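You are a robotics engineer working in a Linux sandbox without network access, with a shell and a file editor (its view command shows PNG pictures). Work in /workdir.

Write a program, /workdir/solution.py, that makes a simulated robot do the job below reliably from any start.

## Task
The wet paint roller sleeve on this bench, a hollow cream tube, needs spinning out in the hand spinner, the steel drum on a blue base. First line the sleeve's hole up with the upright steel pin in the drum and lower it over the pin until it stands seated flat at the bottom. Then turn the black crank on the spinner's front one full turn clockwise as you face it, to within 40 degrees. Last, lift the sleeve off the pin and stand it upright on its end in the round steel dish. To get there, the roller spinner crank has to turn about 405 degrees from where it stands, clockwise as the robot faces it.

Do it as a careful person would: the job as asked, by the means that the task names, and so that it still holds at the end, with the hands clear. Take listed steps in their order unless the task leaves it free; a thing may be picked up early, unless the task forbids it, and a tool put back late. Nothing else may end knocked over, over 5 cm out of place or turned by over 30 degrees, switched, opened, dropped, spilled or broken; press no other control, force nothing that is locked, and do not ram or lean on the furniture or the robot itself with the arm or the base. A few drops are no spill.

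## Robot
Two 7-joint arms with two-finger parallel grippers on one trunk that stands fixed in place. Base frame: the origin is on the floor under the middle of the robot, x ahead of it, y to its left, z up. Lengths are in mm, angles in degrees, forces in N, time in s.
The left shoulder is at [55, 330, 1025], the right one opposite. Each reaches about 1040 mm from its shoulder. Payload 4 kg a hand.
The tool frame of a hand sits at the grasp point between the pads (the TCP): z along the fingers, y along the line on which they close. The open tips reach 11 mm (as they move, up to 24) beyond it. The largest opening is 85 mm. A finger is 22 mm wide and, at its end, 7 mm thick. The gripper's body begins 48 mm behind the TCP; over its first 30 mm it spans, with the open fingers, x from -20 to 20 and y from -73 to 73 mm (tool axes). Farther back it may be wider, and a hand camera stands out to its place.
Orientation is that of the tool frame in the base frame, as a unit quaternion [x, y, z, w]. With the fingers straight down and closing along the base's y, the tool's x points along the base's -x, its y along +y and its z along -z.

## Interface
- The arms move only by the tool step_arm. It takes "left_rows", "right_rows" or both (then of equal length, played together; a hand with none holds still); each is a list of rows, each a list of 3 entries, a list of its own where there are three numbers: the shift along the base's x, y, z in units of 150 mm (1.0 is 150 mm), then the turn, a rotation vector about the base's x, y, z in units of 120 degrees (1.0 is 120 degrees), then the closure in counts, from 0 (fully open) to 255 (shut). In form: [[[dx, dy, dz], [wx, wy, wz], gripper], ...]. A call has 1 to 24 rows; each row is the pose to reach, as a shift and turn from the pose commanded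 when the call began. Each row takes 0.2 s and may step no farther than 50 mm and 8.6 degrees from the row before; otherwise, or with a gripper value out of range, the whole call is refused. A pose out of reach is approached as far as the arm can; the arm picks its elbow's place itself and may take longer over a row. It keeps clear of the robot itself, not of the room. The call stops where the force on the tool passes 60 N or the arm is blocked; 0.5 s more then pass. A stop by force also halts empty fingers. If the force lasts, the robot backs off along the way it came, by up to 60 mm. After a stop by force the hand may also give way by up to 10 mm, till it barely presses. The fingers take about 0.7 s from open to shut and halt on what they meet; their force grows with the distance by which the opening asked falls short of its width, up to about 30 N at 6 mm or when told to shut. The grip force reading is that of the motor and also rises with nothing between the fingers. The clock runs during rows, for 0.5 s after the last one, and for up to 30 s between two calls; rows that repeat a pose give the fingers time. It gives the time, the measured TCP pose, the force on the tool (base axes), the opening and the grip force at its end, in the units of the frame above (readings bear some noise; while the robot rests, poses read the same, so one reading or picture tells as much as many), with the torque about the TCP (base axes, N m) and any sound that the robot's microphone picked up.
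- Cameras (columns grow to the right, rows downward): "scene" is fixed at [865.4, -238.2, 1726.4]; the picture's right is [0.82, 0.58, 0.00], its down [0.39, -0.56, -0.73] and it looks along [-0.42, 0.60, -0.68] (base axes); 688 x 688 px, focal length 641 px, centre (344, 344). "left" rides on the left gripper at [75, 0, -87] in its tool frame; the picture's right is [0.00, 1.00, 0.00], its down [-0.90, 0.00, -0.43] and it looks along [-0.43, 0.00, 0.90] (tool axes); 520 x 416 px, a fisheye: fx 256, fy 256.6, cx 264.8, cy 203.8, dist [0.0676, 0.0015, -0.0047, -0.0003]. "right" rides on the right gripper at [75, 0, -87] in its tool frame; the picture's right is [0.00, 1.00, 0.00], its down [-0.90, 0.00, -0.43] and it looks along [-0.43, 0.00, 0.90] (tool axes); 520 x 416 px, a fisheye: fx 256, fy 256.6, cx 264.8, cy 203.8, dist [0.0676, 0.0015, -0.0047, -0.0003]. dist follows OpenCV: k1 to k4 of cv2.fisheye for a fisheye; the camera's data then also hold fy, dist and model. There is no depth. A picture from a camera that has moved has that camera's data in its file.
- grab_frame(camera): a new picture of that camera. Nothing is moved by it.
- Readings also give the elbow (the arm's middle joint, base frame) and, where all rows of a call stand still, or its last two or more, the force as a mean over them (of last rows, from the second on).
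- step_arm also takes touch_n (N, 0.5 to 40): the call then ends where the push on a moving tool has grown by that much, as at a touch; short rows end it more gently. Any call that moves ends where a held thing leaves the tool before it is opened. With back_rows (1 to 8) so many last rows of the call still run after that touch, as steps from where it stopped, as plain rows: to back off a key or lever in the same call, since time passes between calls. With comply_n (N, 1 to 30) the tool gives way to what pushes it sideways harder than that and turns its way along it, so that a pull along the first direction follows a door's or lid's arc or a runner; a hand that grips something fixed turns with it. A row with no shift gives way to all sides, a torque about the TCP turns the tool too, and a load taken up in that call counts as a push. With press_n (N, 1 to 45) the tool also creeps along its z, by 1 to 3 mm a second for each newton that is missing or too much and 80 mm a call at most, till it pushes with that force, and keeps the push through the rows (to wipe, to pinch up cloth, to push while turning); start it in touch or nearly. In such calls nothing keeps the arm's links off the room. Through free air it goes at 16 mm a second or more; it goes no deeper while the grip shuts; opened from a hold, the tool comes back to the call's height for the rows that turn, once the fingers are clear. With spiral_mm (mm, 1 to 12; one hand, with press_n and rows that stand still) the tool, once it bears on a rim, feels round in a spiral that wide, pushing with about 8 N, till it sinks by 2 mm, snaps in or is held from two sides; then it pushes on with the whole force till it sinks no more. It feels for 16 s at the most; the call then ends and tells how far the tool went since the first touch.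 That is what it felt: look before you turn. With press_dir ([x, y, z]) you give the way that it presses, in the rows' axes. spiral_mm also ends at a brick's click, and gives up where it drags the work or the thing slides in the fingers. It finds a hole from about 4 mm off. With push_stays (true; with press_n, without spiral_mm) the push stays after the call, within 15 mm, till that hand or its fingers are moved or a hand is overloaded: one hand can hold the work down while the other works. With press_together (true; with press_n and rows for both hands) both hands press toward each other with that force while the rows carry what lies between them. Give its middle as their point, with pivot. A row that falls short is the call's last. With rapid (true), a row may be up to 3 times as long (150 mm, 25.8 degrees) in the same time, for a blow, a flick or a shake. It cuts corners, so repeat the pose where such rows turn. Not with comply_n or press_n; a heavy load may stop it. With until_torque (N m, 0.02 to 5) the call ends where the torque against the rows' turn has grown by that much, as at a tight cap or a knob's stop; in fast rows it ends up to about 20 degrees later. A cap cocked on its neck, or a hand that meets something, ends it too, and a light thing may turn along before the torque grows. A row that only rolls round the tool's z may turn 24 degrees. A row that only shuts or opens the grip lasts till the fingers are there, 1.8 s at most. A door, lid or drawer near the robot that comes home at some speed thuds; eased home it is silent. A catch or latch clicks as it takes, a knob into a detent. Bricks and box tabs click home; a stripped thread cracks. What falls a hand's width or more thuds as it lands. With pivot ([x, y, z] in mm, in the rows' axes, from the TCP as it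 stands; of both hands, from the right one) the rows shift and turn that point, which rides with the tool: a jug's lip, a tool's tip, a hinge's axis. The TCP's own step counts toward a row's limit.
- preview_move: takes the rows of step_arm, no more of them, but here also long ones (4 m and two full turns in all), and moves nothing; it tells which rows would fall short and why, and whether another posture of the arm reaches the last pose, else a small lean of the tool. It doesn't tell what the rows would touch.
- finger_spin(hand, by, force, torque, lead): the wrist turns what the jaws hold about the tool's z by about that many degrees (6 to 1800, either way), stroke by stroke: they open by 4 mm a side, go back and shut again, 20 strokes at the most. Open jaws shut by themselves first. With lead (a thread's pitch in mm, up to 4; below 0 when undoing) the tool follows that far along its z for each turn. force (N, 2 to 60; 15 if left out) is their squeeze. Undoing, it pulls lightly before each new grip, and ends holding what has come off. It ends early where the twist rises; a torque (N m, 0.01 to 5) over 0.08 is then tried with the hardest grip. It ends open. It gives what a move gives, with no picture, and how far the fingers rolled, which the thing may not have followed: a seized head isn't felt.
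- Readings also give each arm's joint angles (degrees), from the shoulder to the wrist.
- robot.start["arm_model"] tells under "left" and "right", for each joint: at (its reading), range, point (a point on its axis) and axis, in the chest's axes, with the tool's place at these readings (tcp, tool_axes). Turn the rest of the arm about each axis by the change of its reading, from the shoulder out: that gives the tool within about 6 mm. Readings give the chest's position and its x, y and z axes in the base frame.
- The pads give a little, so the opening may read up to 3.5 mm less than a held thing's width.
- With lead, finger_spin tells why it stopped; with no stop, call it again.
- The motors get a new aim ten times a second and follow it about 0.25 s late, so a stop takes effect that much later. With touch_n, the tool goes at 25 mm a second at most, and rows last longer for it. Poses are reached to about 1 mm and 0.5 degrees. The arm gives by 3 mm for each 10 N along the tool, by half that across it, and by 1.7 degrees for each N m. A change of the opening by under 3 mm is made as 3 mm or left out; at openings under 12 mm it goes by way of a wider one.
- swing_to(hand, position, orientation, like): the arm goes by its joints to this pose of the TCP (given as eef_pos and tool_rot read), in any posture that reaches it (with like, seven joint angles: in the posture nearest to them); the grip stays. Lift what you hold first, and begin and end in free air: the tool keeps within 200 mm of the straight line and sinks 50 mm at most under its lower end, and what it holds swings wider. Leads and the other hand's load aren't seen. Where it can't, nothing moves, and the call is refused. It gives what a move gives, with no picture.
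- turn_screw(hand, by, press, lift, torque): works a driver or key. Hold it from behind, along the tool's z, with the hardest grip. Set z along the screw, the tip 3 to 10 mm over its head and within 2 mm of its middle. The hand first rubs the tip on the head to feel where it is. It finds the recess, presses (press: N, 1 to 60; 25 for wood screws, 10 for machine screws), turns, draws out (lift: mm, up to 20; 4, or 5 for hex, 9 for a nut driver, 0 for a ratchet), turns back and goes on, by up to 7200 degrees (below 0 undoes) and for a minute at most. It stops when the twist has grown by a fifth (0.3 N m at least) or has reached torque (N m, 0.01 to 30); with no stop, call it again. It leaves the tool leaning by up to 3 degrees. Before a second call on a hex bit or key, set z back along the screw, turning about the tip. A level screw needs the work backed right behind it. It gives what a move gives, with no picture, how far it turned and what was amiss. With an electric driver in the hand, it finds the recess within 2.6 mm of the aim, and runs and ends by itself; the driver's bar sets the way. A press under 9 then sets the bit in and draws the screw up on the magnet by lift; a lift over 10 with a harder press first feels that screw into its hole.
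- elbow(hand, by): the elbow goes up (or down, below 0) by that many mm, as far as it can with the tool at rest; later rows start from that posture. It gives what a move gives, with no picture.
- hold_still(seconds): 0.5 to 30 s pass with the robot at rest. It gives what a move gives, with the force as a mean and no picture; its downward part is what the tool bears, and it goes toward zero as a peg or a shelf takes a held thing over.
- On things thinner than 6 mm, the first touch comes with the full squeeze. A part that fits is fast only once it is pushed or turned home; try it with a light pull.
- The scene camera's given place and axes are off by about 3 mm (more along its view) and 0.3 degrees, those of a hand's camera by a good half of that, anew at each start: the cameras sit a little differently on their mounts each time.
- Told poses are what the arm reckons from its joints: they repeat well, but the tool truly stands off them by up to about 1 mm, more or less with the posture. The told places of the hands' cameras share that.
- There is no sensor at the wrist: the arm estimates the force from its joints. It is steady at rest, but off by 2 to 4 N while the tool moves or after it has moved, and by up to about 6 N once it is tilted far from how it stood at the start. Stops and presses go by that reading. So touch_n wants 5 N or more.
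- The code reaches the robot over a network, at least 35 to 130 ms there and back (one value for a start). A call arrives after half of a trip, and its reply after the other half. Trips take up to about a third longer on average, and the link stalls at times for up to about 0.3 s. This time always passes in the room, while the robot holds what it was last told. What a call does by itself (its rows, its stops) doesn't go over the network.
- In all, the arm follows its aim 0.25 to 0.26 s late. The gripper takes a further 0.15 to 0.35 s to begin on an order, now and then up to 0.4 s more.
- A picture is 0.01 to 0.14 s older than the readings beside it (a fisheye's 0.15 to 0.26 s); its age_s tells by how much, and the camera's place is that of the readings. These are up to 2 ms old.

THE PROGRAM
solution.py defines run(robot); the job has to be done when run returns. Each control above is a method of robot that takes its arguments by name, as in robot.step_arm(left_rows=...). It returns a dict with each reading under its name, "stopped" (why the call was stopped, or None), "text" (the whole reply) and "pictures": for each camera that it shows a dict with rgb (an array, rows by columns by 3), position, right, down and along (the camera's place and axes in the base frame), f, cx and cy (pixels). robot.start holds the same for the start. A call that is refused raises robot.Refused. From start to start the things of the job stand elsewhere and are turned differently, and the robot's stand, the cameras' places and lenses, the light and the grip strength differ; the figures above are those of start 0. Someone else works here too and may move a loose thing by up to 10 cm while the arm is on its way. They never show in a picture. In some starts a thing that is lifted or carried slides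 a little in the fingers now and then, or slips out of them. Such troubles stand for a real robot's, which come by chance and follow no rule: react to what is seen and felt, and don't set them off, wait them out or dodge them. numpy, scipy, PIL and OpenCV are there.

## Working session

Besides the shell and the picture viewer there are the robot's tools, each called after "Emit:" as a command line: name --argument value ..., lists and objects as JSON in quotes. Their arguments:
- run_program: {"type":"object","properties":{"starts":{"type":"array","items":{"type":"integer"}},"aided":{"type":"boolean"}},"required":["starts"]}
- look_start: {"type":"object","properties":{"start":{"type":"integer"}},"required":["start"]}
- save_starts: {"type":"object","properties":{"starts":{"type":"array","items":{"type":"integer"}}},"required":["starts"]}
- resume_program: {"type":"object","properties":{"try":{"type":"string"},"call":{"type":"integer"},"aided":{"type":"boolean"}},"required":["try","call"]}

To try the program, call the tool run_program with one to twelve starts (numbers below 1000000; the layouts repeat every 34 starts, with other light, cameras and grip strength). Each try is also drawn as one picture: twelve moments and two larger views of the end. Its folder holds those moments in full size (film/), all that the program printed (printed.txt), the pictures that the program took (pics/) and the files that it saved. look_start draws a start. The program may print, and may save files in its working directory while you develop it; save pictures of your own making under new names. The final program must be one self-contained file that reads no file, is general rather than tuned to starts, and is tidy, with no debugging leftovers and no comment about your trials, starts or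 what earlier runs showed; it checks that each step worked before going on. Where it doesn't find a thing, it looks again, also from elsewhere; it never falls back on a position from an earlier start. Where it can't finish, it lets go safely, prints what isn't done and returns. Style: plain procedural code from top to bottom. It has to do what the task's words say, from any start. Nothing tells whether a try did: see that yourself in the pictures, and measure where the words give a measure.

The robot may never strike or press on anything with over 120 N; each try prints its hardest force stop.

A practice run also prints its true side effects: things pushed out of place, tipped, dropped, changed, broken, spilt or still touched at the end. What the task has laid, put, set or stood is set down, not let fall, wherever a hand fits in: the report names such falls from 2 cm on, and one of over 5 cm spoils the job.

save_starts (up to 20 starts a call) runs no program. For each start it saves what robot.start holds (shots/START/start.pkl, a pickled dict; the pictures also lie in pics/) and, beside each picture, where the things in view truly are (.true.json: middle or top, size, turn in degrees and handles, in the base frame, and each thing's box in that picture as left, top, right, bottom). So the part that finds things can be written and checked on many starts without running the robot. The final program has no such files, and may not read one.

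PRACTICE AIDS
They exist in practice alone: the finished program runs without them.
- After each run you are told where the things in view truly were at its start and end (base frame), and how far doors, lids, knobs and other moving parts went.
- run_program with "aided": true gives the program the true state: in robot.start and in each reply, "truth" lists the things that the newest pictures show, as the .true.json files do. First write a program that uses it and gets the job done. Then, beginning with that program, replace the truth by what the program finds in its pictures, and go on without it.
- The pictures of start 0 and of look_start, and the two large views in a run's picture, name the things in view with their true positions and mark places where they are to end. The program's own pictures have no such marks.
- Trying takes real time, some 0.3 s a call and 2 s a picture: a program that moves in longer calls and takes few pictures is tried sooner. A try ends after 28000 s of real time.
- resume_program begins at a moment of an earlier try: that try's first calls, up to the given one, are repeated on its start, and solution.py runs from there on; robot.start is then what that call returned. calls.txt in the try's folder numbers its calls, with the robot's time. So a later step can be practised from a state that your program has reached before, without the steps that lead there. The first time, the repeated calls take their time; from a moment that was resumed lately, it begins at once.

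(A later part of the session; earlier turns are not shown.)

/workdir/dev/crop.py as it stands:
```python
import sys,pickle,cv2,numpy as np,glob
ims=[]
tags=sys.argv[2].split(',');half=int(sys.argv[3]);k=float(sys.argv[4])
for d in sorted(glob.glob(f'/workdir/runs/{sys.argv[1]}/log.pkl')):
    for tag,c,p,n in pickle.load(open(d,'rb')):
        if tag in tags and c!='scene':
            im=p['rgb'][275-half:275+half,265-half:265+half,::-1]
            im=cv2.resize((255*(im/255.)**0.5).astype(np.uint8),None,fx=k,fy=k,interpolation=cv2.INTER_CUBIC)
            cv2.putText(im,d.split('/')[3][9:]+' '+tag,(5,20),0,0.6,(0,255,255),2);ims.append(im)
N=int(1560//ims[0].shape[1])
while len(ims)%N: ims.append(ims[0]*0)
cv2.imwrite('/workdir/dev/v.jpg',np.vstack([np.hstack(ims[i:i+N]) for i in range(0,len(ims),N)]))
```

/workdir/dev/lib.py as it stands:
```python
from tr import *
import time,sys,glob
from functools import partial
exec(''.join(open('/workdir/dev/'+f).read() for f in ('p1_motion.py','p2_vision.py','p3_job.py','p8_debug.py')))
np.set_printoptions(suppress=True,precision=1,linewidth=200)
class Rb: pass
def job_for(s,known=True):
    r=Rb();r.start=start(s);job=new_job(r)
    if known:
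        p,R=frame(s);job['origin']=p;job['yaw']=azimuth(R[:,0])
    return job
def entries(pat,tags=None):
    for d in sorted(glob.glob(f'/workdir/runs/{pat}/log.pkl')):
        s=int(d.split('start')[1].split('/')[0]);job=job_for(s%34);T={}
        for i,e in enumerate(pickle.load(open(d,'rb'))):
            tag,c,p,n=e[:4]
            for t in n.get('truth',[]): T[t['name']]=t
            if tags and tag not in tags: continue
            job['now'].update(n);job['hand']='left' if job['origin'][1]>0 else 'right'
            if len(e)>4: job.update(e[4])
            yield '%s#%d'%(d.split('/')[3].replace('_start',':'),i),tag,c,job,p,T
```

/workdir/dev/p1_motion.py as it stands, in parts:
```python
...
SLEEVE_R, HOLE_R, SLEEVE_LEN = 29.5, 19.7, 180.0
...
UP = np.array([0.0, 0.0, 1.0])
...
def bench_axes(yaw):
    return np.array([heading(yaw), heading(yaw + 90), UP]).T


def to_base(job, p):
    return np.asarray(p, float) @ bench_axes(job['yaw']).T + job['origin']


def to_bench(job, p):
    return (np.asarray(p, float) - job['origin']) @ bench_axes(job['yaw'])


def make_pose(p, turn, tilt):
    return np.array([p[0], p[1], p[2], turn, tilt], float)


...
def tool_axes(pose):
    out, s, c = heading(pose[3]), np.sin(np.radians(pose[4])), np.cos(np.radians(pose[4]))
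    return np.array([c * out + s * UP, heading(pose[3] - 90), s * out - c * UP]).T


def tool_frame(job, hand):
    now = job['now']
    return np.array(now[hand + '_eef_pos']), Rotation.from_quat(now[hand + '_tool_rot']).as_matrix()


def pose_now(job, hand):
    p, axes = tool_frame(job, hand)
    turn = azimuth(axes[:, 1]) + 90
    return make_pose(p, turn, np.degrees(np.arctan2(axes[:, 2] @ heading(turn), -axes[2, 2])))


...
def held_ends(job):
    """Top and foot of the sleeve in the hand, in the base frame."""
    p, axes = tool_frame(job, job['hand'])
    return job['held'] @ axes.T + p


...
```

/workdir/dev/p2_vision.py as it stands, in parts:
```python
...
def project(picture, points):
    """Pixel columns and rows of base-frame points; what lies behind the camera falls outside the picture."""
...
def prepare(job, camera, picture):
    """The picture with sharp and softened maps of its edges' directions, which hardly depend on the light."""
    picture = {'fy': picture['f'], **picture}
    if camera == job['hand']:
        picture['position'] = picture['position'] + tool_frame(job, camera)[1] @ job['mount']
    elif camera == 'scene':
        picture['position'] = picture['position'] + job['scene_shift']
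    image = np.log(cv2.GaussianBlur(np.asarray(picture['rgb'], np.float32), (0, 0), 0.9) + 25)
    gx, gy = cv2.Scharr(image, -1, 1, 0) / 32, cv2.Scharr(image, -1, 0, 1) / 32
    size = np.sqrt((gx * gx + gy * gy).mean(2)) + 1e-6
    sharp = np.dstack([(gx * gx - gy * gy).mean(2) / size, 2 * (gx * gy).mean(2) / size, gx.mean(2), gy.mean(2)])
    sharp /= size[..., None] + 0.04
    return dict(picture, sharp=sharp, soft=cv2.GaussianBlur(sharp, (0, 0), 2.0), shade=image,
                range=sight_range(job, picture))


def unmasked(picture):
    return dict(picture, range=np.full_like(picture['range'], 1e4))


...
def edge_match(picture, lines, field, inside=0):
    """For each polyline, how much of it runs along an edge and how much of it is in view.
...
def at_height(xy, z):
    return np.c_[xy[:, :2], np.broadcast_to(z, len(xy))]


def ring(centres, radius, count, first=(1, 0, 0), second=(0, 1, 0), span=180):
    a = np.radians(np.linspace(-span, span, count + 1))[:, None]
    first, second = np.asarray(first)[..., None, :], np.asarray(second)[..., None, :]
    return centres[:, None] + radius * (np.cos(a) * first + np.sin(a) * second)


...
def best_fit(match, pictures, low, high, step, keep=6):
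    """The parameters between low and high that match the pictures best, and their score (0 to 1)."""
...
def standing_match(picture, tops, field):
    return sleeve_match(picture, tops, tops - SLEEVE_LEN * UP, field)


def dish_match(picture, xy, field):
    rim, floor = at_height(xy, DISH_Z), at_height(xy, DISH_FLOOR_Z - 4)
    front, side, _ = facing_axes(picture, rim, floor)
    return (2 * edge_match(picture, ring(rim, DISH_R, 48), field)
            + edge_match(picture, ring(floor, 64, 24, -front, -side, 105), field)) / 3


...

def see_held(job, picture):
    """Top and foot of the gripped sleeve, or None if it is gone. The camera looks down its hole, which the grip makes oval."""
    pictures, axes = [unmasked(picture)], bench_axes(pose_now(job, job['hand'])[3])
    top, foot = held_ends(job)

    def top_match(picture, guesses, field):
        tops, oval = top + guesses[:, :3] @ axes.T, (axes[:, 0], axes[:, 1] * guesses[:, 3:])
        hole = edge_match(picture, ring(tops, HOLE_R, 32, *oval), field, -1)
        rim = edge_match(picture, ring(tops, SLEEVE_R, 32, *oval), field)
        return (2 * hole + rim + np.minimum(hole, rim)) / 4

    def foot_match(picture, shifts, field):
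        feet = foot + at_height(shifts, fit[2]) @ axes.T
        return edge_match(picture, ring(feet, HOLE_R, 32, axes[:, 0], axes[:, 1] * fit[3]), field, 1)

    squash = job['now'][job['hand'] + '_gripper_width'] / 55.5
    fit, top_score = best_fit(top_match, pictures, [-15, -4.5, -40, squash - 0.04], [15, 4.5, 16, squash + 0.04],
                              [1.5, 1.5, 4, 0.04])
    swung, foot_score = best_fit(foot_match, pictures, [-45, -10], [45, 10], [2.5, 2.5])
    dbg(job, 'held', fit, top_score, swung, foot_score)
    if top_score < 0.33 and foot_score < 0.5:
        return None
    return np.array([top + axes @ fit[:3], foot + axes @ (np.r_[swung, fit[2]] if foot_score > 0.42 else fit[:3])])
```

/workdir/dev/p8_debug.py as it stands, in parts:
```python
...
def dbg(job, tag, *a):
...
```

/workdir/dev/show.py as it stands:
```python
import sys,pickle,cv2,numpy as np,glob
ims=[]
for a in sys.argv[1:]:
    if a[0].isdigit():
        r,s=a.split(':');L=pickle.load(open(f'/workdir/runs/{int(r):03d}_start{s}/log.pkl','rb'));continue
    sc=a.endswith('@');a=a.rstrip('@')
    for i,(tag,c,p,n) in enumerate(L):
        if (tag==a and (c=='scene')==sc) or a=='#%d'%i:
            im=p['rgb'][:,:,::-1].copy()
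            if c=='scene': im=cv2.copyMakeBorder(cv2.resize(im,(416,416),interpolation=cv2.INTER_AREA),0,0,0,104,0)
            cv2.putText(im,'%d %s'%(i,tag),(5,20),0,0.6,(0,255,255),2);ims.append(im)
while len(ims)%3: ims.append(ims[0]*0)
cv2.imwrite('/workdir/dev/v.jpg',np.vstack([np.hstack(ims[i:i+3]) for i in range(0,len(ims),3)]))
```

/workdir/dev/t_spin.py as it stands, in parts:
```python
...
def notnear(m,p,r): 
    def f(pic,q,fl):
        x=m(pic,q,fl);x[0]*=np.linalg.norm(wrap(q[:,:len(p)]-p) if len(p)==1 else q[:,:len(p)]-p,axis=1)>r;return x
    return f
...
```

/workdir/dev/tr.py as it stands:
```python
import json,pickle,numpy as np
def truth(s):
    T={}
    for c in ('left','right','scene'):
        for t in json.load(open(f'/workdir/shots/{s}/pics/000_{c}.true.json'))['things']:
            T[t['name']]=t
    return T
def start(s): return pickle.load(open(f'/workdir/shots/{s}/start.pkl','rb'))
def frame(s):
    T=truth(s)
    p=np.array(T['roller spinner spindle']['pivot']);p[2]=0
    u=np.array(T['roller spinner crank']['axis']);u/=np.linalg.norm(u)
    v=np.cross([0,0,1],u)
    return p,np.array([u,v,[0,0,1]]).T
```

Emit:
run_program --starts '[2,3,4]' --aided true

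```text
start 2: the program ran to its end; ended at 139 s after 76 calls; force stops 0; side effects: none; picture: runs/010_start2/film.png
truly, at the start (base frame, mm): wet roller sleeve middle [7.0, 752.0, 970.0], turned -109.0 degrees; roller spinner crank middle [284.0, 526.0, 999.0], turned to -45.0 degrees (shut 0.0, open 360.0); steel parts dish middle [66.0, 545.0, 901.0], turned 5.0 degrees; roller spinner spindle middle [260.0, 678.0, 1039.0], turned to -180.0 degrees (shut 0.0, open 360.0)
truly, at the end (base frame, mm): wet roller sleeve middle [69.0, 547.0, 984.0], turned -51.0 degrees; roller spinner crank middle [293.0, 526.0, 981.0], turned to 349.1 degrees (shut 0.0, open 360.0); steel parts dish middle [66.0, 545.0, 901.0], turned 6.0 degrees; paint shaker timer dial middle [-125.0, 553.0, 1160.0], turned to 0.0 degrees (shut 0.0, open 240.0); paint shaker stop button middle [-100.0, 563.0, 1070.0], slid to -0.0 (shut 0.0, open 4.0); paint shaker start button middle [-150.0, 563.0, 1070.0], slid to -0.0 (shut 0.0, open 4.0); roller spinner spindle middle [260.0, 678.0, 1039.0], turned to 1396.5 degrees (shut 0.0, open 360.0); barn red paint can middle [-220.0, 468.0, 941.0], turned 0.0 degrees; paint shaker door middle [-332.0, 561.0, 1131.0], turned to 0.0 degrees (shut 0.0, open 110.0)
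truly, parts that move: roller spinner crank turns from 0 (shut) to 360 (open) degrees: -45 at the start, -45.1 to 349.1 on the way, 349.1 at the end; roller spinner spindle turns from 0 (shut) to 360 (open) degrees: -180 at the start, -180.3 to 1396.5 on the way, 1396.5 at the end; paint shaker stop button slides from 0 (shut) to 4 (open) mm: -0 at the start, -0 to -0 on the way, -0 at the end; paint shaker timer dial turns from 0 (shut) to 240 (open) degrees: 0 at the start, 0 to 0 on the way, 0 at the end; paint shaker start button slides from 0 (shut) to 4 (open) mm: -0 at the start, -0 to -0 on the way, -0 at the end; paint shaker door turns from 0 (shut) to 110 (open) degrees: 0 at the start, 0 to 0 on the way, 0 at the end
Done. lost 0

start 3: the program ran to its end; ended at 175 s after 125 calls; force stops 0; side effects: roller sleeve is still touched; picture: runs/010_start3/film.png
truly, at the start (base frame, mm): wet roller sleeve middle [676.0, -404.0, 970.0], turned -154.0 degrees; roller spinner spindle floor top [437.0, -522.0, 1002.0], turned -135.0 degrees; roller spinner crank middle [313.0, -431.0, 999.0], turned to -45.0 degrees (shut 0.0, open 360.0); steel parts dish middle [474.0, -217.0, 901.0], turned 129.0 degrees; roller spinner spindle middle [437.0, -522.0, 1039.0], turned to -180.0 degrees (shut 0.0, open 360.0); paint shaker timer dial middle [621.0, -161.0, 1160.0], turned to 0.0 degrees (shut 0.0, open 240.0); paint shaker stop button middle [610.0, -186.0, 1070.0], slid to -0.0 (shut 0.0, open 4.0); paint shaker start button middle [646.0, -151.0, 1070.0], slid to -0.0 (shut 0.0, open 4.0); barn red paint can middle [628.0, -34.0, 941.0], turned -135.0 degrees; paint shaker door middle [773.0, -21.0, 1131.0], turned to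 0.0 degrees (shut 0.0, open 110.0)
truly, at the end (base frame, mm): wet roller sleeve middle [471.0, -220.0, 1097.0], turned -8.0 degrees; roller spinner spindle floor top [437.0, -522.0, 1002.0], turned -135.0 degrees; roller spinner crank middle [306.0, -438.0, 981.0], turned to 350.0 degrees (shut 0.0, open 360.0); steel parts dish middle [474.0, -217.0, 901.0], turned 129.0 degrees; paint shaker timer dial middle [621.0, -161.0, 1160.0], turned to 0.0 degrees (shut 0.0, open 240.0); paint shaker stop button middle [610.0, -186.0, 1070.0], slid to -0.0 (shut 0.0, open 4.0); paint shaker start button middle [646.0, -151.0, 1070.0], slid to -0.0 (shut 0.0, open 4.0); roller spinner spindle middle [437.0, -522.0, 1039.0], turned to 1400.2 degrees (shut 0.0, open 360.0); barn red paint can middle [628.0, -34.0, 941.0], turned -135.0 degrees; paint shaker door middle [773.0, -21.0, 1131.0], turned to 0.0 degrees (shut 0.0, open 110.0); sky blue paint can middle [720.0, 58.0, 941.0], turned -135.0 degrees
truly, parts that move: roller spinner crank turns from 0 (shut) to 360 (open) degrees: -45 at the start, -45.1 to 350 on the way, 350 at the end; roller spinner spindle turns from 0 (shut) to 360 (open) degrees: -180 at the start, -180.3 to 1400.2 on the way, 1400.2 at the end; paint shaker timer dial turns from 0 (shut) to 240 (open) degrees: 0 at the start, 0 to 0 on the way, 0 at the end; paint shaker stop button slides from 0 (shut) to 4 (open) mm: -0 at the start, -0 to -0 on the way, -0 at the end; paint shaker start button slides from 0 (shut) to 4 (open) mm: -0 at the start, -0 to -0 on the way, -0 at the end; paint shaker door turns from 0 (shut) to 110 (open) degrees: 0 at the start, 0 to 0 on the way, 0 at the end; paint shaker handle turns from 0 (shut) to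 1440 (open) degrees: 0 at the start, 0 to 0 on the way, 0 at the end; paint shaker cradle slides from -12 (shut) to 12 (open) mm: -0 at the start, -0 to -0 on the way, -0 at the end
Not done: standing the sleeve in the dish. lost 0

start 4: the program ran to its end; ended at 126 s after 74 calls; force stops 0; side effects: none; picture: runs/010_start4/film.png
truly, at the start (base frame, mm): wet roller sleeve middle [835.0, -121.0, 970.0], turned 37.0 degrees; roller spinner spindle floor top [678.0, -310.0, 1002.0], turned -90.0 degrees; roller spinner crank middle [526.0, -334.0, 999.0], turned to -45.0 degrees (shut 0.0, open 360.0); steel parts dish middle [503.0, -110.0, 901.0], turned -110.0 degrees; paint shaker door middle [561.0, 282.0, 1131.0], turned to 0.0 degrees (shut 0.0, open 110.0); sky blue paint can middle [468.0, 300.0, 941.0], turned -90.0 degrees; white base cup middle [498.0, 570.0, 925.0], turned 0.0 degrees; paint shaker clamp plate middle [738.0, 285.0, 1177.0], slid to 0.0 (shut 0.0, open 50.0); barn red paint can middle [468.0, 170.0, 941.0], turned -90.0 degrees; measuring cup middle [478.0, 690.0, 920.0], turned 0.0 degrees; roller spinner spindle middle [678.0, -310.0, 1039.0], turned to -180.0 degrees (shut 0.0, open 360.0); paint shaker cradle middle [738.0, 285.0, 1084.0], slid to -0.0 (shut -12.0, open 12.0); paint shaker timer dial middle [553.0, 75.0, 1160.0], turned to 0.0 degrees (shut 0.0, open 240.0); paint shaker start button middle [563.0, 100.0, 1070.0], slid to -0.0 (shut 0.0, open 4.0); paint shaker handle middle [738.0, 247.0, 1341.0], turned to 0.0 degrees (shut 0.0, open 1440.0)
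truly, at the end (base frame, mm): wet roller sleeve middle [505.0, -110.0, 984.0], turned 111.0 degrees; roller spinner spindle floor top [678.0, -310.0, 1002.0], turned -90.0 degrees; roller spinner crank middle [526.0, -343.0, 980.0], turned to 350.9 degrees (shut 0.0, open 360.0); steel parts dish middle [503.0, -110.0, 901.0], turned -110.0 degrees; paint shaker timer dial middle [553.0, 75.0, 1160.0], turned to 0.0 degrees (shut 0.0, open 240.0); paint shaker stop button middle [563.0, 50.0, 1070.0], slid to -0.0 (shut 0.0, open 4.0); paint shaker door middle [561.0, 282.0, 1131.0], turned to 0.0 degrees (shut 0.0, open 110.0); paint shaker start button middle [563.0, 100.0, 1070.0], slid to -0.0 (shut 0.0, open 4.0); sky blue paint can middle [468.0, 300.0, 941.0], turned -90.0 degrees; roller spinner spindle middle [678.0, -310.0, 1039.0], turned to 1403.7 degrees (shut 0.0, open 360.0); white base cup middle [498.0, 570.0, 925.0], turned 0.0 degrees; paint shaker clamp plate middle [738.0, 285.0, 1177.0], slid to 0.0 (shut 0.0, open 50.0); barn red paint can middle [468.0, 170.0, 941.0], turned -90.0 degrees; measuring cup middle [478.0, 690.0, 920.0], turned 0.0 degrees; paint shaker cradle middle [738.0, 285.0, 1084.0], slid to -0.0 (shut -12.0, open 12.0); paint shaker handle middle [738.0, 247.0, 1341.0], turned to 0.0 degrees (shut 0.0, open 1440.0)
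truly, parts that move: roller spinner crank turns from 0 (shut) to 360 (open) degrees: -45 at the start, -45 to 350.9 on the way, 350.9 at the end; paint shaker door turns from 0 (shut) to 110 (open) degrees: 0 at the start, 0 to 0 on the way, 0 at the end; paint shaker clamp plate slides from 0 (shut) to 50 (open) mm: 0 at the start, 0 to 0 on the way, 0 at the end; roller spinner spindle turns from 0 (shut) to 360 (open) degrees: -180 at the start, -180 to 1403.7 on the way, 1403.7 at the end; paint shaker cradle slides from -12 (shut) to 12 (open) mm: -0 at the start, -0 to -0 on the way, -0 at the end; paint shaker timer dial turns from 0 (shut) to 240 (open) degrees: 0 at the start, 0 to 0 on the way, 0 at the end; paint shaker start button slides from 0 (shut) to 4 (open) mm: -0 at the start, -0 to -0 on the way, -0 at the end; paint shaker handle turns from 0 (shut) to 1440 (open) degrees: 0 at the start, 0 to 0 on the way, 0 at the end
Done. lost 0
```

```bash
cd /workdir/runs; cat 010_start3/out.txt; echo; cat 010_start2/out.txt
```

```text
0 spinner 0.40 0.30 | true [-3.5 -1.6] -0.16
5 swing ((2.5 99 80 1) -5.0 41.0)
13 pin 0.47 0.37 [-1.3]
17 pin 0.51 0.39 [-2.0]
18 survey [-0.0 0.0 -2.1] [3.9 1.0 0.0] 0.42 | true [0.8 0.4] -0.38
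18 dish [-190.3 242.7] 0.58 | true [1.1 3.0]
18 sleeve [84.0 248.9 1062.5] (0.12 0.60) | true [83.6 252.1 970.0] 0
18 swing ((5.9 36 25 2) 45.0 41.0)
29 top [84.0 253.2 1061.9] 0.55 | true [1.1 0.4 1.9]
34 top [83.9 253.0 1061.8] 0.54 | true [0.9 0.4 1.8]
39 held [0.9 0.3 -0.4 0.8] 0.51 [0.1 0.4] 0.70 w 45.3 5.2
39 carry ((1.1 28 1) 60.0)
44 held [0.5 -0.2 -44.8 0.8] 0.46 [6.0 1.3] 0.52 w 45.3 4.8
44 lineup 0.43 [-0.2 0.6] [6.6 2.2] [-5.9 -1.9]
48 held [-0.6 -0.1 -0.8 0.8] 0.48 [-7.2 0.3] 0.54 w 45.3 5.0
48 lineup 0.38 [-0.6 0.8] [-6.9 -1.5] [7.1 1.1]
50 held [0.6 -0.1 1.6 0.8] 0.45 [5.2 1.7] 0.51 w 45.3 5.1
50 lineup 0.33 [-0.3 0.9] [4.3 3.8] [-4.3 -4.2]
52 held [-0.1 0.3 -1.2 0.8] 0.48 [-6.5 -0.5] 0.44 w 45.3 5.3
55 stop row 7 (right hand): the force on the tool changed w 45.0 4.9
55 lowered 1085.6 F [2.7 1.3 -2.6] | true [2.5 -2.3 1221.0] 1
56 stop row 2 (right hand): the force on the tool changed w 45.0 4.9
56 lowered 1084.5 F [1.5 0.0 -2.1] | true [1.8 -1.6 1221.0] 0
60 lowered 992.8 F [0.9 0.3 -0.1] | true [1.1 -2.3 1130.0] 1
65 top [-0.2 1.4 1184.5] 0.63 | true [0.7 0.6 2.5]
65 swing ((19.5 10 29 1) -180.0 -15.0)
72 crank [-43.1] 0.55 | true -45.0
72 dish [-190.0 240.3] 0.43 | true [1.4 0.6]
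79 cranking 91.9 w 21.1 11.8 F [-2.6 -3.9 -2.2] | true 92.3
83 cranking 226.9 w 21.7 13.5 F [-0.3 0.6 -2.7] | true 224.3
86 cranking 355.9 w 21.1 11.8 F [0.2 -3.2 2.1] | true 348.5
91 crank [352.1] 0.50 | true 348.8
91 dish [-189.6 240.0] 0.40 | true [1.8 0.3]
91 swing ((2.2 33 45 2) 75.0 41.0)
101 top [-1.8 -0.1 1183.9] 0.61 | true [0.5 0.6 1.9]
106 top [-1.5 0.2 1183.8] 0.52 | true [1.0 0.6 1.8]
113 held [-0.5 -0.4 -40.8 0.7] 0.44 [-3.6 -2.4] 0.60 w 45.3 7.0
115 held [1.9 -0.2 -12.6 0.8] 0.46 [-1.4 0.6] 0.58 w 45.3 7.5
117 held [-1.2 0.1 4.6 0.8] 0.47 [-0.3 0.0] 0.52 w 45.3 7.4
121 dish [-189.0 239.2] 0.58 | true [2.3 -0.5]
121 carry ((0.80 31 0) 75.0)
127 held [-0.7 -0.1 8.2 0.7] 0.48 [9.2 -4.4] 0.34 w 40.3 17.1
128 dish [-189.6 236.6] 0.42 | true [1.7 -3.1]
132 lowered 884.7 F [1.2 0.7 0.0] | true [-188.6 241.1 1011.0] 2
134 held [3.0 0.0 -13.5 0.7] 0.50 [13.6 2.2] 0.46 w 40.3 17.5
135 carry ((0.10 82 26) 75.0)
137 held [-1.1 0.2 4.9 0.7] 0.50 [-10.1 -9.9] 0.36 w 40.3 16.6
138 dish [-189.7 236.4] 0.46 | true [1.7 -3.2]
142 lowered 884.8 F [1.6 1.1 -0.4] | true [-189.2 233.3 1021.0] 1
144 held [0.9 -0.3 -6.6 0.7] 0.51 [1.6 -0.4] 0.42 w 40.3 16.8
145 carry ((0.10 82 26) 75.0)
147 held [-1.4 0.3 8.0 0.7] 0.49 [-11.4 -9.0] 0.37 w 40.3 17.2
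148 dish [-189.7 236.7] 0.46 | true [1.7 -3.0]
153 lowered 884.5 F [1.8 1.3 -1.0] | true [-187.8 234.8 1019.0] 1
154 held [1.7 -0.8 -8.7 0.7] 0.51 [1.6 -0.8] 0.43 w 40.3 16.8
155 carry ((0.10 82 0) 75.0)
157 held [-0.2 0.7 0.3 0.7] 0.50 [-11.8 -1.5] 0.37 w 40.3 17.1
159 dish [-189.7 236.6] 0.46 | true [1.7 -3.1]
163 lowered 884.6 F [1.3 0.1 -1.5] | true [-188.5 232.6 1028.0] 1
164 held [-0.1 -0.2 0.7 0.7] 0.50 [-12.0 -3.3] 0.42 w 40.3 16.5
165 carry ((0.10 83 27) 75.0)
167 held [0.4 0.5 1.2 0.7] 0.48 [12.2 3.4] 0.37 w 40.3 16.3
168 dish [-189.7 236.5] 0.42 | true [1.7 -3.1]
173 lowered 884.9 F [1.3 0.1 -0.7] | true [-192.1 236.1 1026.0] 2
174 held [-0.4 -0.8 -0.3 0.7] 0.50 [12.1 1.7] 0.40 w 40.3 16.5
Not done: standing the sleeve in the dish.

0 spinner 0.53 0.30 | true [-9.4 -4.1] 0.01
4 swing ((3.7 84 83 1) -95.0 41.0)
11 pin 0.55 0.39 [-2.6]
16 pin 0.52 0.36 [-2.0]
17 survey [0.3 -1.2 -2.8] [7.8 4.6 0.0] 0.31 | true [-0.3 -0.1] -0.18
17 dish [-131.2 194.8] 0.46 | true [2.3 1.5]
17 sleeve [73.7 254.1 1060.7] (0.11 0.64) | true [73.3 252.9 970.0] 0
17 swing ((3.2 39 43 2) 90.0 41.0)
33 top [73.4 252.9 1061.8] 0.54 | true [0.0 0.1 1.8]
38 top [73.3 252.6 1062.1] 0.50 | true [0.3 0.0 2.1]
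44 held [0.2 -0.1 -1.4 0.8] 0.55 [-0.1 -0.1] 0.68 w 45.5 4.5
44 carry ((2.4 28 10) 0.00)
51 held [-0.3 0.0 0.5 0.8] 0.51 [0.0 -0.3] 0.67 w 45.5 4.0
51 lineup 0.53 [0.5 0.2] [-1.1 0.1] [0.8 -0.1]
58 stop row 16 (left hand): the force on the tool changed w 45.5 4.9
58 lowered 1003.0 F [-1.8 -2.0 -0.7] | true [1.1 -0.3 1092.0] 0
62 top [0.5 -0.7 1185.1] 0.60 | true [0.4 -0.6 3.1]
62 swing ((18.3 10 26 1) -180.0 -15.0)
75 crank [-44.1] 0.45 | true -45.0
75 dish [-132.1 194.7] 0.53 | true [1.5 1.4]
83 cranking 90.9 w 21.3 7.9 F [3.2 -0.1 0.4] | true 90.6
86 cranking 225.9 w 21.7 8.5 F [2.8 -2.6 -1.8] | true 225.4
90 stop row 15 (left hand): the held thing left the tool; w 21.3 7.2
95 crank [353.1] 0.55 | true 348.7
95 dish [-132.2 194.7] 0.50 | true [1.3 1.4]
95 swing ((2.6 34 43 1) -60.0 41.0)
103 top [-0.5 0.7 1184.9] 0.61 | true [-0.0 0.4 2.9]
109 top [-0.7 1.2 1184.5] 0.52 | true [-0.5 0.2 2.5]
115 held [0.4 -0.5 -1.1 0.8] 0.51 [0.4 0.0] 0.68 w 46.5 6.4
118 dish [-131.5 189.9] 0.45 | true [2.1 -3.4]
118 carry ((1.5 25 2) -45.0)
124 held [0.9 0.3 -1.5 0.7] 0.51 [0.3 0.3] 0.68 w 42.0 12.5
125 dish [-132.4 194.4] 0.44 | true [1.1 1.1]
130 stop row 8 (left hand): the force on the tool changed  w 42.0 12.9
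130 lowered 895.0 F [-1.1 -1.2 0.9] | true [-131.5 189.3 984.0] 0
131 held [-0.1 -0.1 1.0 0.7] 0.52 [-0.1 -0.4] 0.66 w 42.0 13.2
136 top [-131.4 190.2 1076.6] 0.60 | true [0.1 0.1 2.6]
137 dish [-133.2 192.2] 0.50 | true [0.3 -1.1]
Done.
```

```bash
cd /workdir/dev; sed -i 's/for tag,c,p,n in pickle/for tag,c,p,n,*_ in pickle/' crop.py; sed -i 's/(tag,c,p,n) in/(tag,c,p,n,*_) in/' show.py; python3 crop.py '010*[34]' still_held 110 1.15
```

```text
(no output)
```

View /workdir/dev/v.jpg

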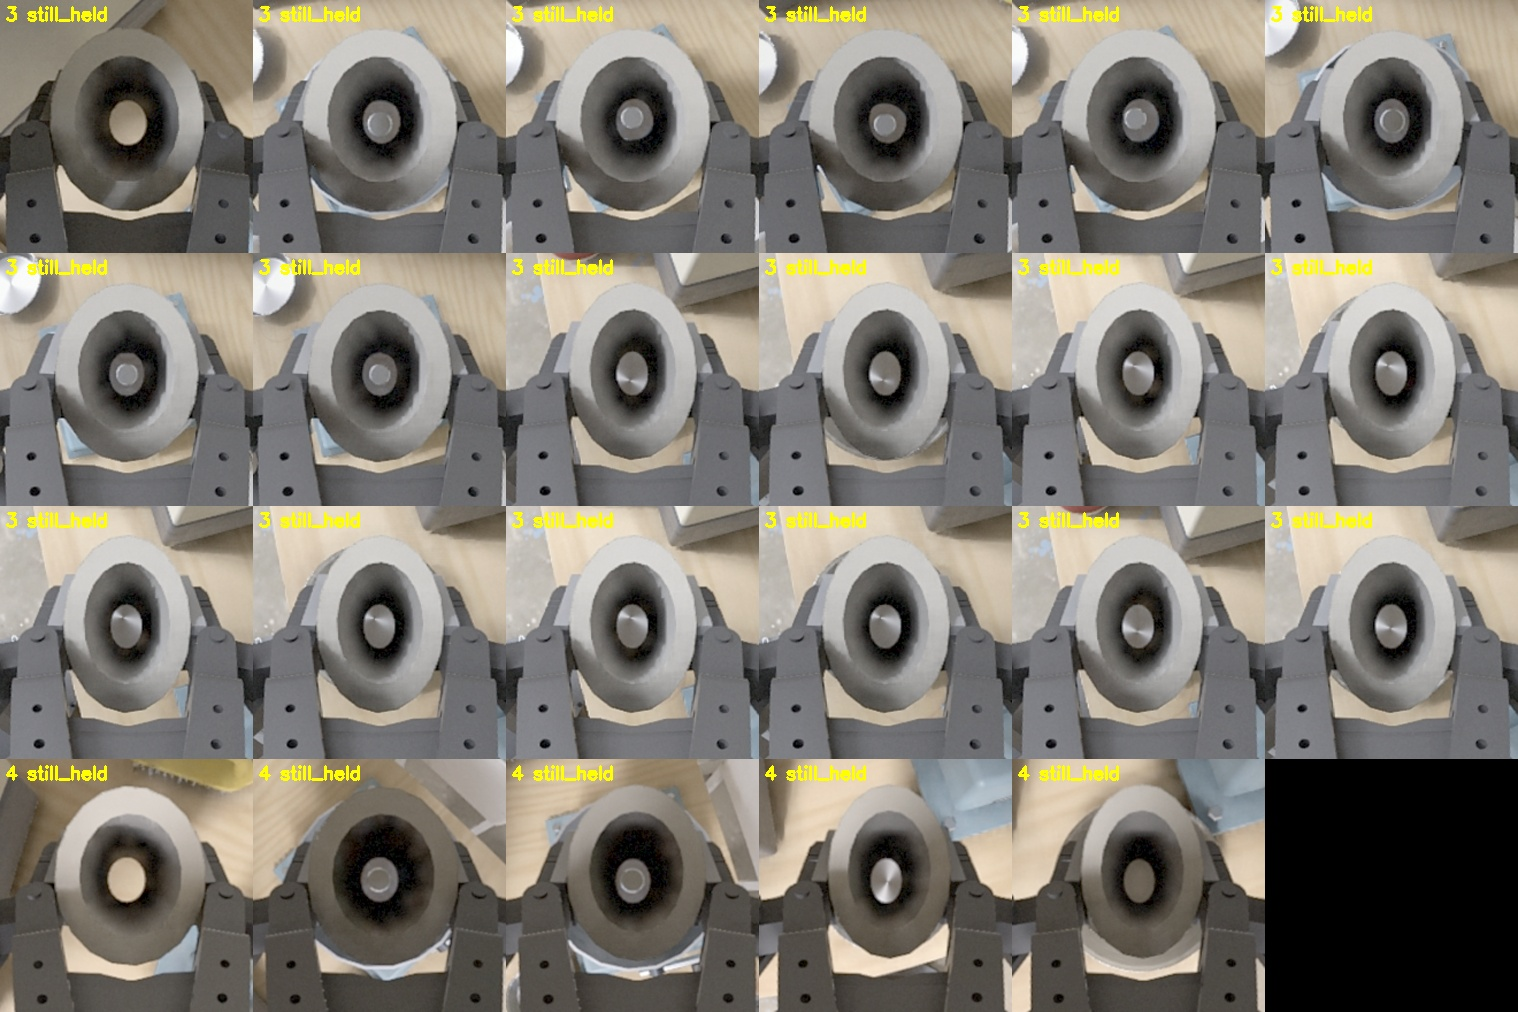

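```bash
cd /workdir/dev; python3 - <<'EOF'
s=open('p2_vision.py').read()
a=s.index("    sharp = np.dstack");b=s.index("    return dict(picture, sharp")
s=s[:a]+'''    crest = np.maximum(size - 0.9 * cv2.GaussianBlur(size, (0, 0), 3.0), 0)
    sharp = np.dstack([(gx * gx - gy * gy).mean(2) / size, 2 * (gx * gy).mean(2) / size, gx.mean(2), gy.mean(2)])
    sharp *= (crest / (crest + 0.015) / size)[..., None]
'''+s[b:]
open('p2_vision.py','w').write(s)
EOF
cat > t_held.py <<'EOF'
from lib import *
import lib
D=[]
lib.dbg=lambda job,tag,*a: D.append(a)
rows=[]
for name,tag,c,job,p,T in entries(sys.argv[1],('down','lift','overpin','overdish','still_held')):
    if c=='scene': continue
    if tag=='down': job['H']=np.array([22*UP,-158*UP])@tool_frame(job,c)[1];continue
    if tag!='still_held': job['held']=job['H']
    elif name[:3]=='010': job['held']=np.array([25*UP,-155*UP])@tool_axes(make_pose(UP,0,41))
    e=see_held(job,prepare(job,c,p));fit,a,sw,b=D[-1];ax=bench_axes(pose_now(job,c)[3]);S=T['wet roller sleeve']
    err=None if e is None else (e.mean(0)-S['centre'])@ax
    if e is None or abs(err).max()>6 or a<0.38 or b<0.5: print(name,tag,'%.2f %.2f'%(a,b),fit,err,S['tilt'],job['now'][c+'_gripper_force'])
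    else: rows.append([a,b,*err,job['now'][c+'_gripper_width']/fit[3]])
np.set_printoptions(precision=2);rows=np.array(rows);print(len(rows),rows.min(0),rows.mean(0),rows.max(0))
EOF
python3 t_held.py '009*'; python3 t_held.py '010*'; python3 t_spin.py 0 34 > o.txt; python3 -c "
import numpy as np,re
A=np.array([[float(x) for x in re.findall(r'-?[\d.]+',l)] for l in open('o.txt')]);np.set_printoptions(suppress=True,precision=2,linewidth=200)
print(A.min(0),A.mean(0),A.max(0),sep='\n')"
```

```text
009:1#6 overpin 0.34 0.67 [  6.3   0.4 -13.9   0.9] [  4.1  -0.1 -13. ] 0 4.5
009:1#17 lift 0.40 0.50 [ 3.   1.7 -6.2  0.8] [ 2.4  0.1 -5.2] 0 4.7
009:14#6 overpin 0.36 0.68 [ 3.2 -2.5 -9.6  0.9] [ 0.1 -2.4 -7.9] 1 4.8
009:21#5 lift 0.30 0.18 [  6.    0.2 -48.7   0.8] None 0 0.0
009:7#6 overpin 0.17 0.15 [7.2 4.2 4.3 0.8] None 0 0.0
26 [ 0.44  0.62 -1.25 -1.9  -4.76 53.01] [ 0.51  0.69  0.78  0.13  0.83 55.  ] [ 0.61  0.73  3.54  2.04  3.82 58.02]
010:3#6 still_held 0.37 0.72 [ 1.2 -0.  -5.   0.9] [ 1.2  0.6 -2.6] 1 4.8
010:3#7 still_held 0.38 0.71 [ 0.5 -0.4 -5.7  0.9] [ 1.5  0.6 -3.8] 1 5.0
010:3#8 still_held 0.36 0.65 [ 1.3 -0.1 -5.6  0.9] [ 0.4  0.7 -3.4] 1 5.1
010:3#9 still_held 0.36 0.44 [ -0.   -0.3 -46.5   0.8] [ -1.6   1.7 -44.4] 1 5.3
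010:3#17 still_held 0.37 0.56 [ 1.3  1.6 -6.6  0.8] [ 1.8  1.3 -1.5] 0 7.0
23 [ 0.41  0.66 -1.08 -0.74 -1.74 53.13] [ 0.51  0.7   0.38  0.24  0.74 56.12] [ 0.58  0.72  1.57  1.2   2.2  57.83]
[ 0.    1.    0.32  0.13 -0.3   0.15  0.04  0.    0.52  0.18  1.    0.36  0.16  0.2 ]
[16.5   3.74  0.45  0.18  0.11  0.26  0.06  4.5   0.61  0.26  4.82  0.49  0.2   0.2 ]
[33.   10.    0.53  0.24  0.7   0.4   0.11 10.    0.7   0.38 10.    0.59  0.26  0.2 ]
```

```bash
cd /workdir/dev; python3 - <<'EOF'
s=open('p2_vision.py').read()
s=s.replace("image = np.log(cv2.GaussianBlur(np.asarray(picture['rgb'], np.float32), (0, 0), 0.9) + 25)","image = np.log(cv2.GaussianBlur(np.asarray(picture['rgb'], np.float32), (0, 0), PP[2]) + PP[0])").replace("(crest + 0.015)","(crest + PP[1])")
a=s.index('def see_held')
s=s[:a]+'''def see_held(job, picture):
    """Top and foot of the gripped sleeve, or None if it is gone. The camera looks down its hole, which the grip makes oval."""
    pictures, axes = [unmasked(picture)], bench_axes(pose_now(job, job['hand'])[3])
    eye, (top, foot) = picture['position'], held_ends(job)
    squash = job['now'][job['hand'] + '_gripper_width'] / 55.5

    def foot_match(picture, shifts, field):
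        feet = foot + shifts @ axes.T
        return edge_match(picture, ring(feet, HOLE_R, 32, axes[:, 0], axes[:, 1] * squash), field, 1)

    def ends(guesses):
        tops = top + guesses[:, :3] @ axes.T
        return tops, eye + sight * (tops[:, 2:] - SLEEVE_LEN - eye[2]) / sight[2]

    def whole_match(picture, guesses, field):
        (tops, feet), oval = ends(guesses), (axes[:, 0], axes[:, 1] * guesses[:, 3:])
        return (edge_match(picture, ring(tops, HOLE_R, 32, *oval), field, -1)
                + edge_match(picture, ring(tops, SLEEVE_R, 32, *oval), field)
                + edge_match(picture, ring(feet, HOLE_R, 24, *oval), field, 1)) / 3

    shift, foot_score = best_fit(foot_match, pictures, [-45, -10, -30], [45, 10, 10], [2.5, 2.5, 20])
    sight = foot + axes @ shift - eye
    fit, score = best_fit(whole_match, pictures, [-15, -4.5, -40, squash - 0.03], [15, 4.5, 16, squash + 0.03],
                          [1.5, 1.5, 4, 0.03], 12)
    dbg(job, 'held', fit, score, shift, foot_score)
    if score < 0.3:
        return None
    return np.vstack(ends(fit[None])) if foot_score > 0.4 else np.array([top, foot]) + axes @ fit[:3]
PP=[25,0.015,0.9]
'''
open('p2_vision.py','w').write(s)
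EOF
cat > t_held2.py <<'EOF'
from lib import *
import lib,copy
from t_spin import notnear
D=[]
lib.dbg=lambda job,tag,*a: D.append(a)
I=[]
for name,tag,c,job,p,T in entries('0[01][09]*',('down','lift','overpin','overdish','still_held')):
    if c=='scene': continue
    if tag=='down': job['H']=np.array([22*UP,-158*UP])@tool_frame(job,c)[1];continue
    if tag!='still_held': job['held']=job['H']
    elif name[:3]=='010': job['held']=np.array([25*UP,-155*UP])@tool_axes(make_pose(UP,0,41))
    I.append((name,c,dict(job,now=dict(job['now'])),p,T['wet roller sleeve']))
np.set_printoptions(precision=2)
for PP[:] in eval(sys.argv[1]):
    rows=[];neg=[]
    for name,c,job,p,S in I:
        e=see_held(job,prepare(job,c,p));fit,a,sw,b=D[-1]
        if job['now'][c+'_gripper_force']<0.5: neg.append((a,b));continue
        rows.append([a,b,e.mean(0)[2]-S['centre'][2],sw[2]-fit[2]])
    rows=np.array(rows);print(PP,rows.min(0),rows.mean(0),rows.max(0),np.ravel(neg))
    R=[]
    for s in range(0,34,2):
        job=job_for(s);T=truth(s);pics=[prepare(job,'scene',job['now']['pictures']['scene'])];r=[];A=([-255,-160],[395,400],[5,5],10)
        for nm,m in (('wet roller sleeve',lambda pic,q,f:standing_match(pic,to_base(job,at_height(q,1060)),f)),('steel parts dish',lambda pic,q,f:dish_match(pic,to_base(job,at_height(q,0)),f))):
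            r+=[best_fit(m,pics,*A)[1],best_fit(notnear(m,to_bench(job,T[nm]['centre'])[:2],25),pics,*A)[1]]
        R.append(r)
    R=np.array(R);print('   ',R.min(0)[::2],R.mean(0),R.max(0)[1::2])
EOF
python3 t_held2.py '[[25,0.015,0.9],[25,0.007,0.9],[100,0.006,0.9]]' & python3 t_held2.py '[[100,0.003,0.9],[400,0.002,0.9],[100,0.004,1.2]]' > o2.txt; wait; cat o2.txt
```

```text
[25, 0.015, 0.9] [ 0.46  0.61 -8.18 -1.4 ] [ 0.57  0.73  0.4  12.54] [ 0.64  0.76  3.58 23.6 ] [0.25 0.18 0.14 0.18]
    [0.52 0.38] [0.62 0.26 0.49 0.21] [0.33 0.28]
[25, 0.007, 0.9] [  0.5    0.67 -14.5    2.44] [ 0.62  0.76  0.14 12.7 ] [ 0.69  0.78  3.58 23.  ] [0.28 0.2  0.17 0.22]
    [0.57 0.42] [0.67 0.29 0.53 0.24] [0.36 0.33]
[100, 0.006, 0.9] [  0.44   0.58  -9.98 -11.8 ] [0.59 0.72 0.25 9.04] [ 0.66  0.77  3.5  17.92] [0.26 0.18 0.14 0.19]
    [0.54 0.41] [0.65 0.27 0.51 0.22] [0.35 0.3 ]
[100, 0.003, 0.9] [  0.52   0.65 -10.1   -0.36] [0.63 0.76 0.31 9.21] [ 0.7   0.78  3.7  17.04] [0.28 0.2  0.15 0.22]
    [0.58 0.44] [0.69 0.3  0.54 0.24] [0.37 0.33]
[400, 0.002, 0.9] [  0.43   0.56  -9.9  -12.  ] [0.59 0.71 0.35 7.6 ] [ 0.66  0.77  3.74 15.76] [0.26 0.17 0.14 0.19]
    [0.53 0.42] [0.65 0.28 0.52 0.22] [0.36 0.31]
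[100, 0.004, 1.2] [ 0.51  0.64 -9.98 -1.64] [0.61 0.74 0.19 9.9 ] [ 0.67  0.77  3.62 18.  ] [0.26 0.2  0.16 0.21]
    [0.54 0.4 ] [0.65 0.28 0.51 0.24] [0.36 0.33]
```

```bash
cd /workdir/dev; sed -i 's/^PP=.*/PP=[100,0.004,1.0]/' p2_vision.py; cat > t_held3.py <<'EOF'
from lib import *
import lib
D=[];ims=[]
lib.dbg=lambda job,tag,*a: D.append(a)
for name,tag,c,job,p,T in entries('009_start1*',('down','overpin')):
    if c=='scene' or ':18' in name: continue
    if tag=='down': job['H']=np.array([22*UP,-158*UP])@tool_frame(job,c)[1];continue
    job['held']=job['H'];pic=prepare(job,c,p);e=see_held(job,pic);fit=D[-1][0];ax=bench_axes(pose_now(job,c)[3]);print(name,D[-1])
    im=cv2.resize(p['rgb'][175:375,165:365,::-1],None,fx=3,fy=3,interpolation=cv2.INTER_CUBIC)
    for r in (HOLE_R,SLEEVE_R):
        u,v=project(pic,ring(e[:1],r,32,ax[:,0],ax[:,1]*fit[3]))
        for a,b in zip(u[0],v[0]): cv2.circle(im,(int((a-165)*3+1.5),int((b-175)*3+1.5)),1,(0,255,0),-1)
    m=np.linalg.norm(pic['sharp'][175:375,165:365,:2],axis=2)
    ims.append(np.hstack([im,cv2.resize(np.dstack([(m*255).astype(np.uint8)]*3),None,fx=3,fy=3)]))
cv2.imwrite('v.jpg',np.vstack(ims))
EOF
python3 t_held3.py
```

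```text
009:1#6 (array([  5.3,   0.4, -11. ,   0.9]), np.float64(0.5161491994583269), array([3.5, 0. , 0.6]), np.float64(0.7402179811206299))
009:14#6 (array([ 1.4, -2.4, -2.9,  0.9]), np.float64(0.553356266511749), array([ 0.2, -0.9,  4.2]), np.float64(0.7480430810934232))
```

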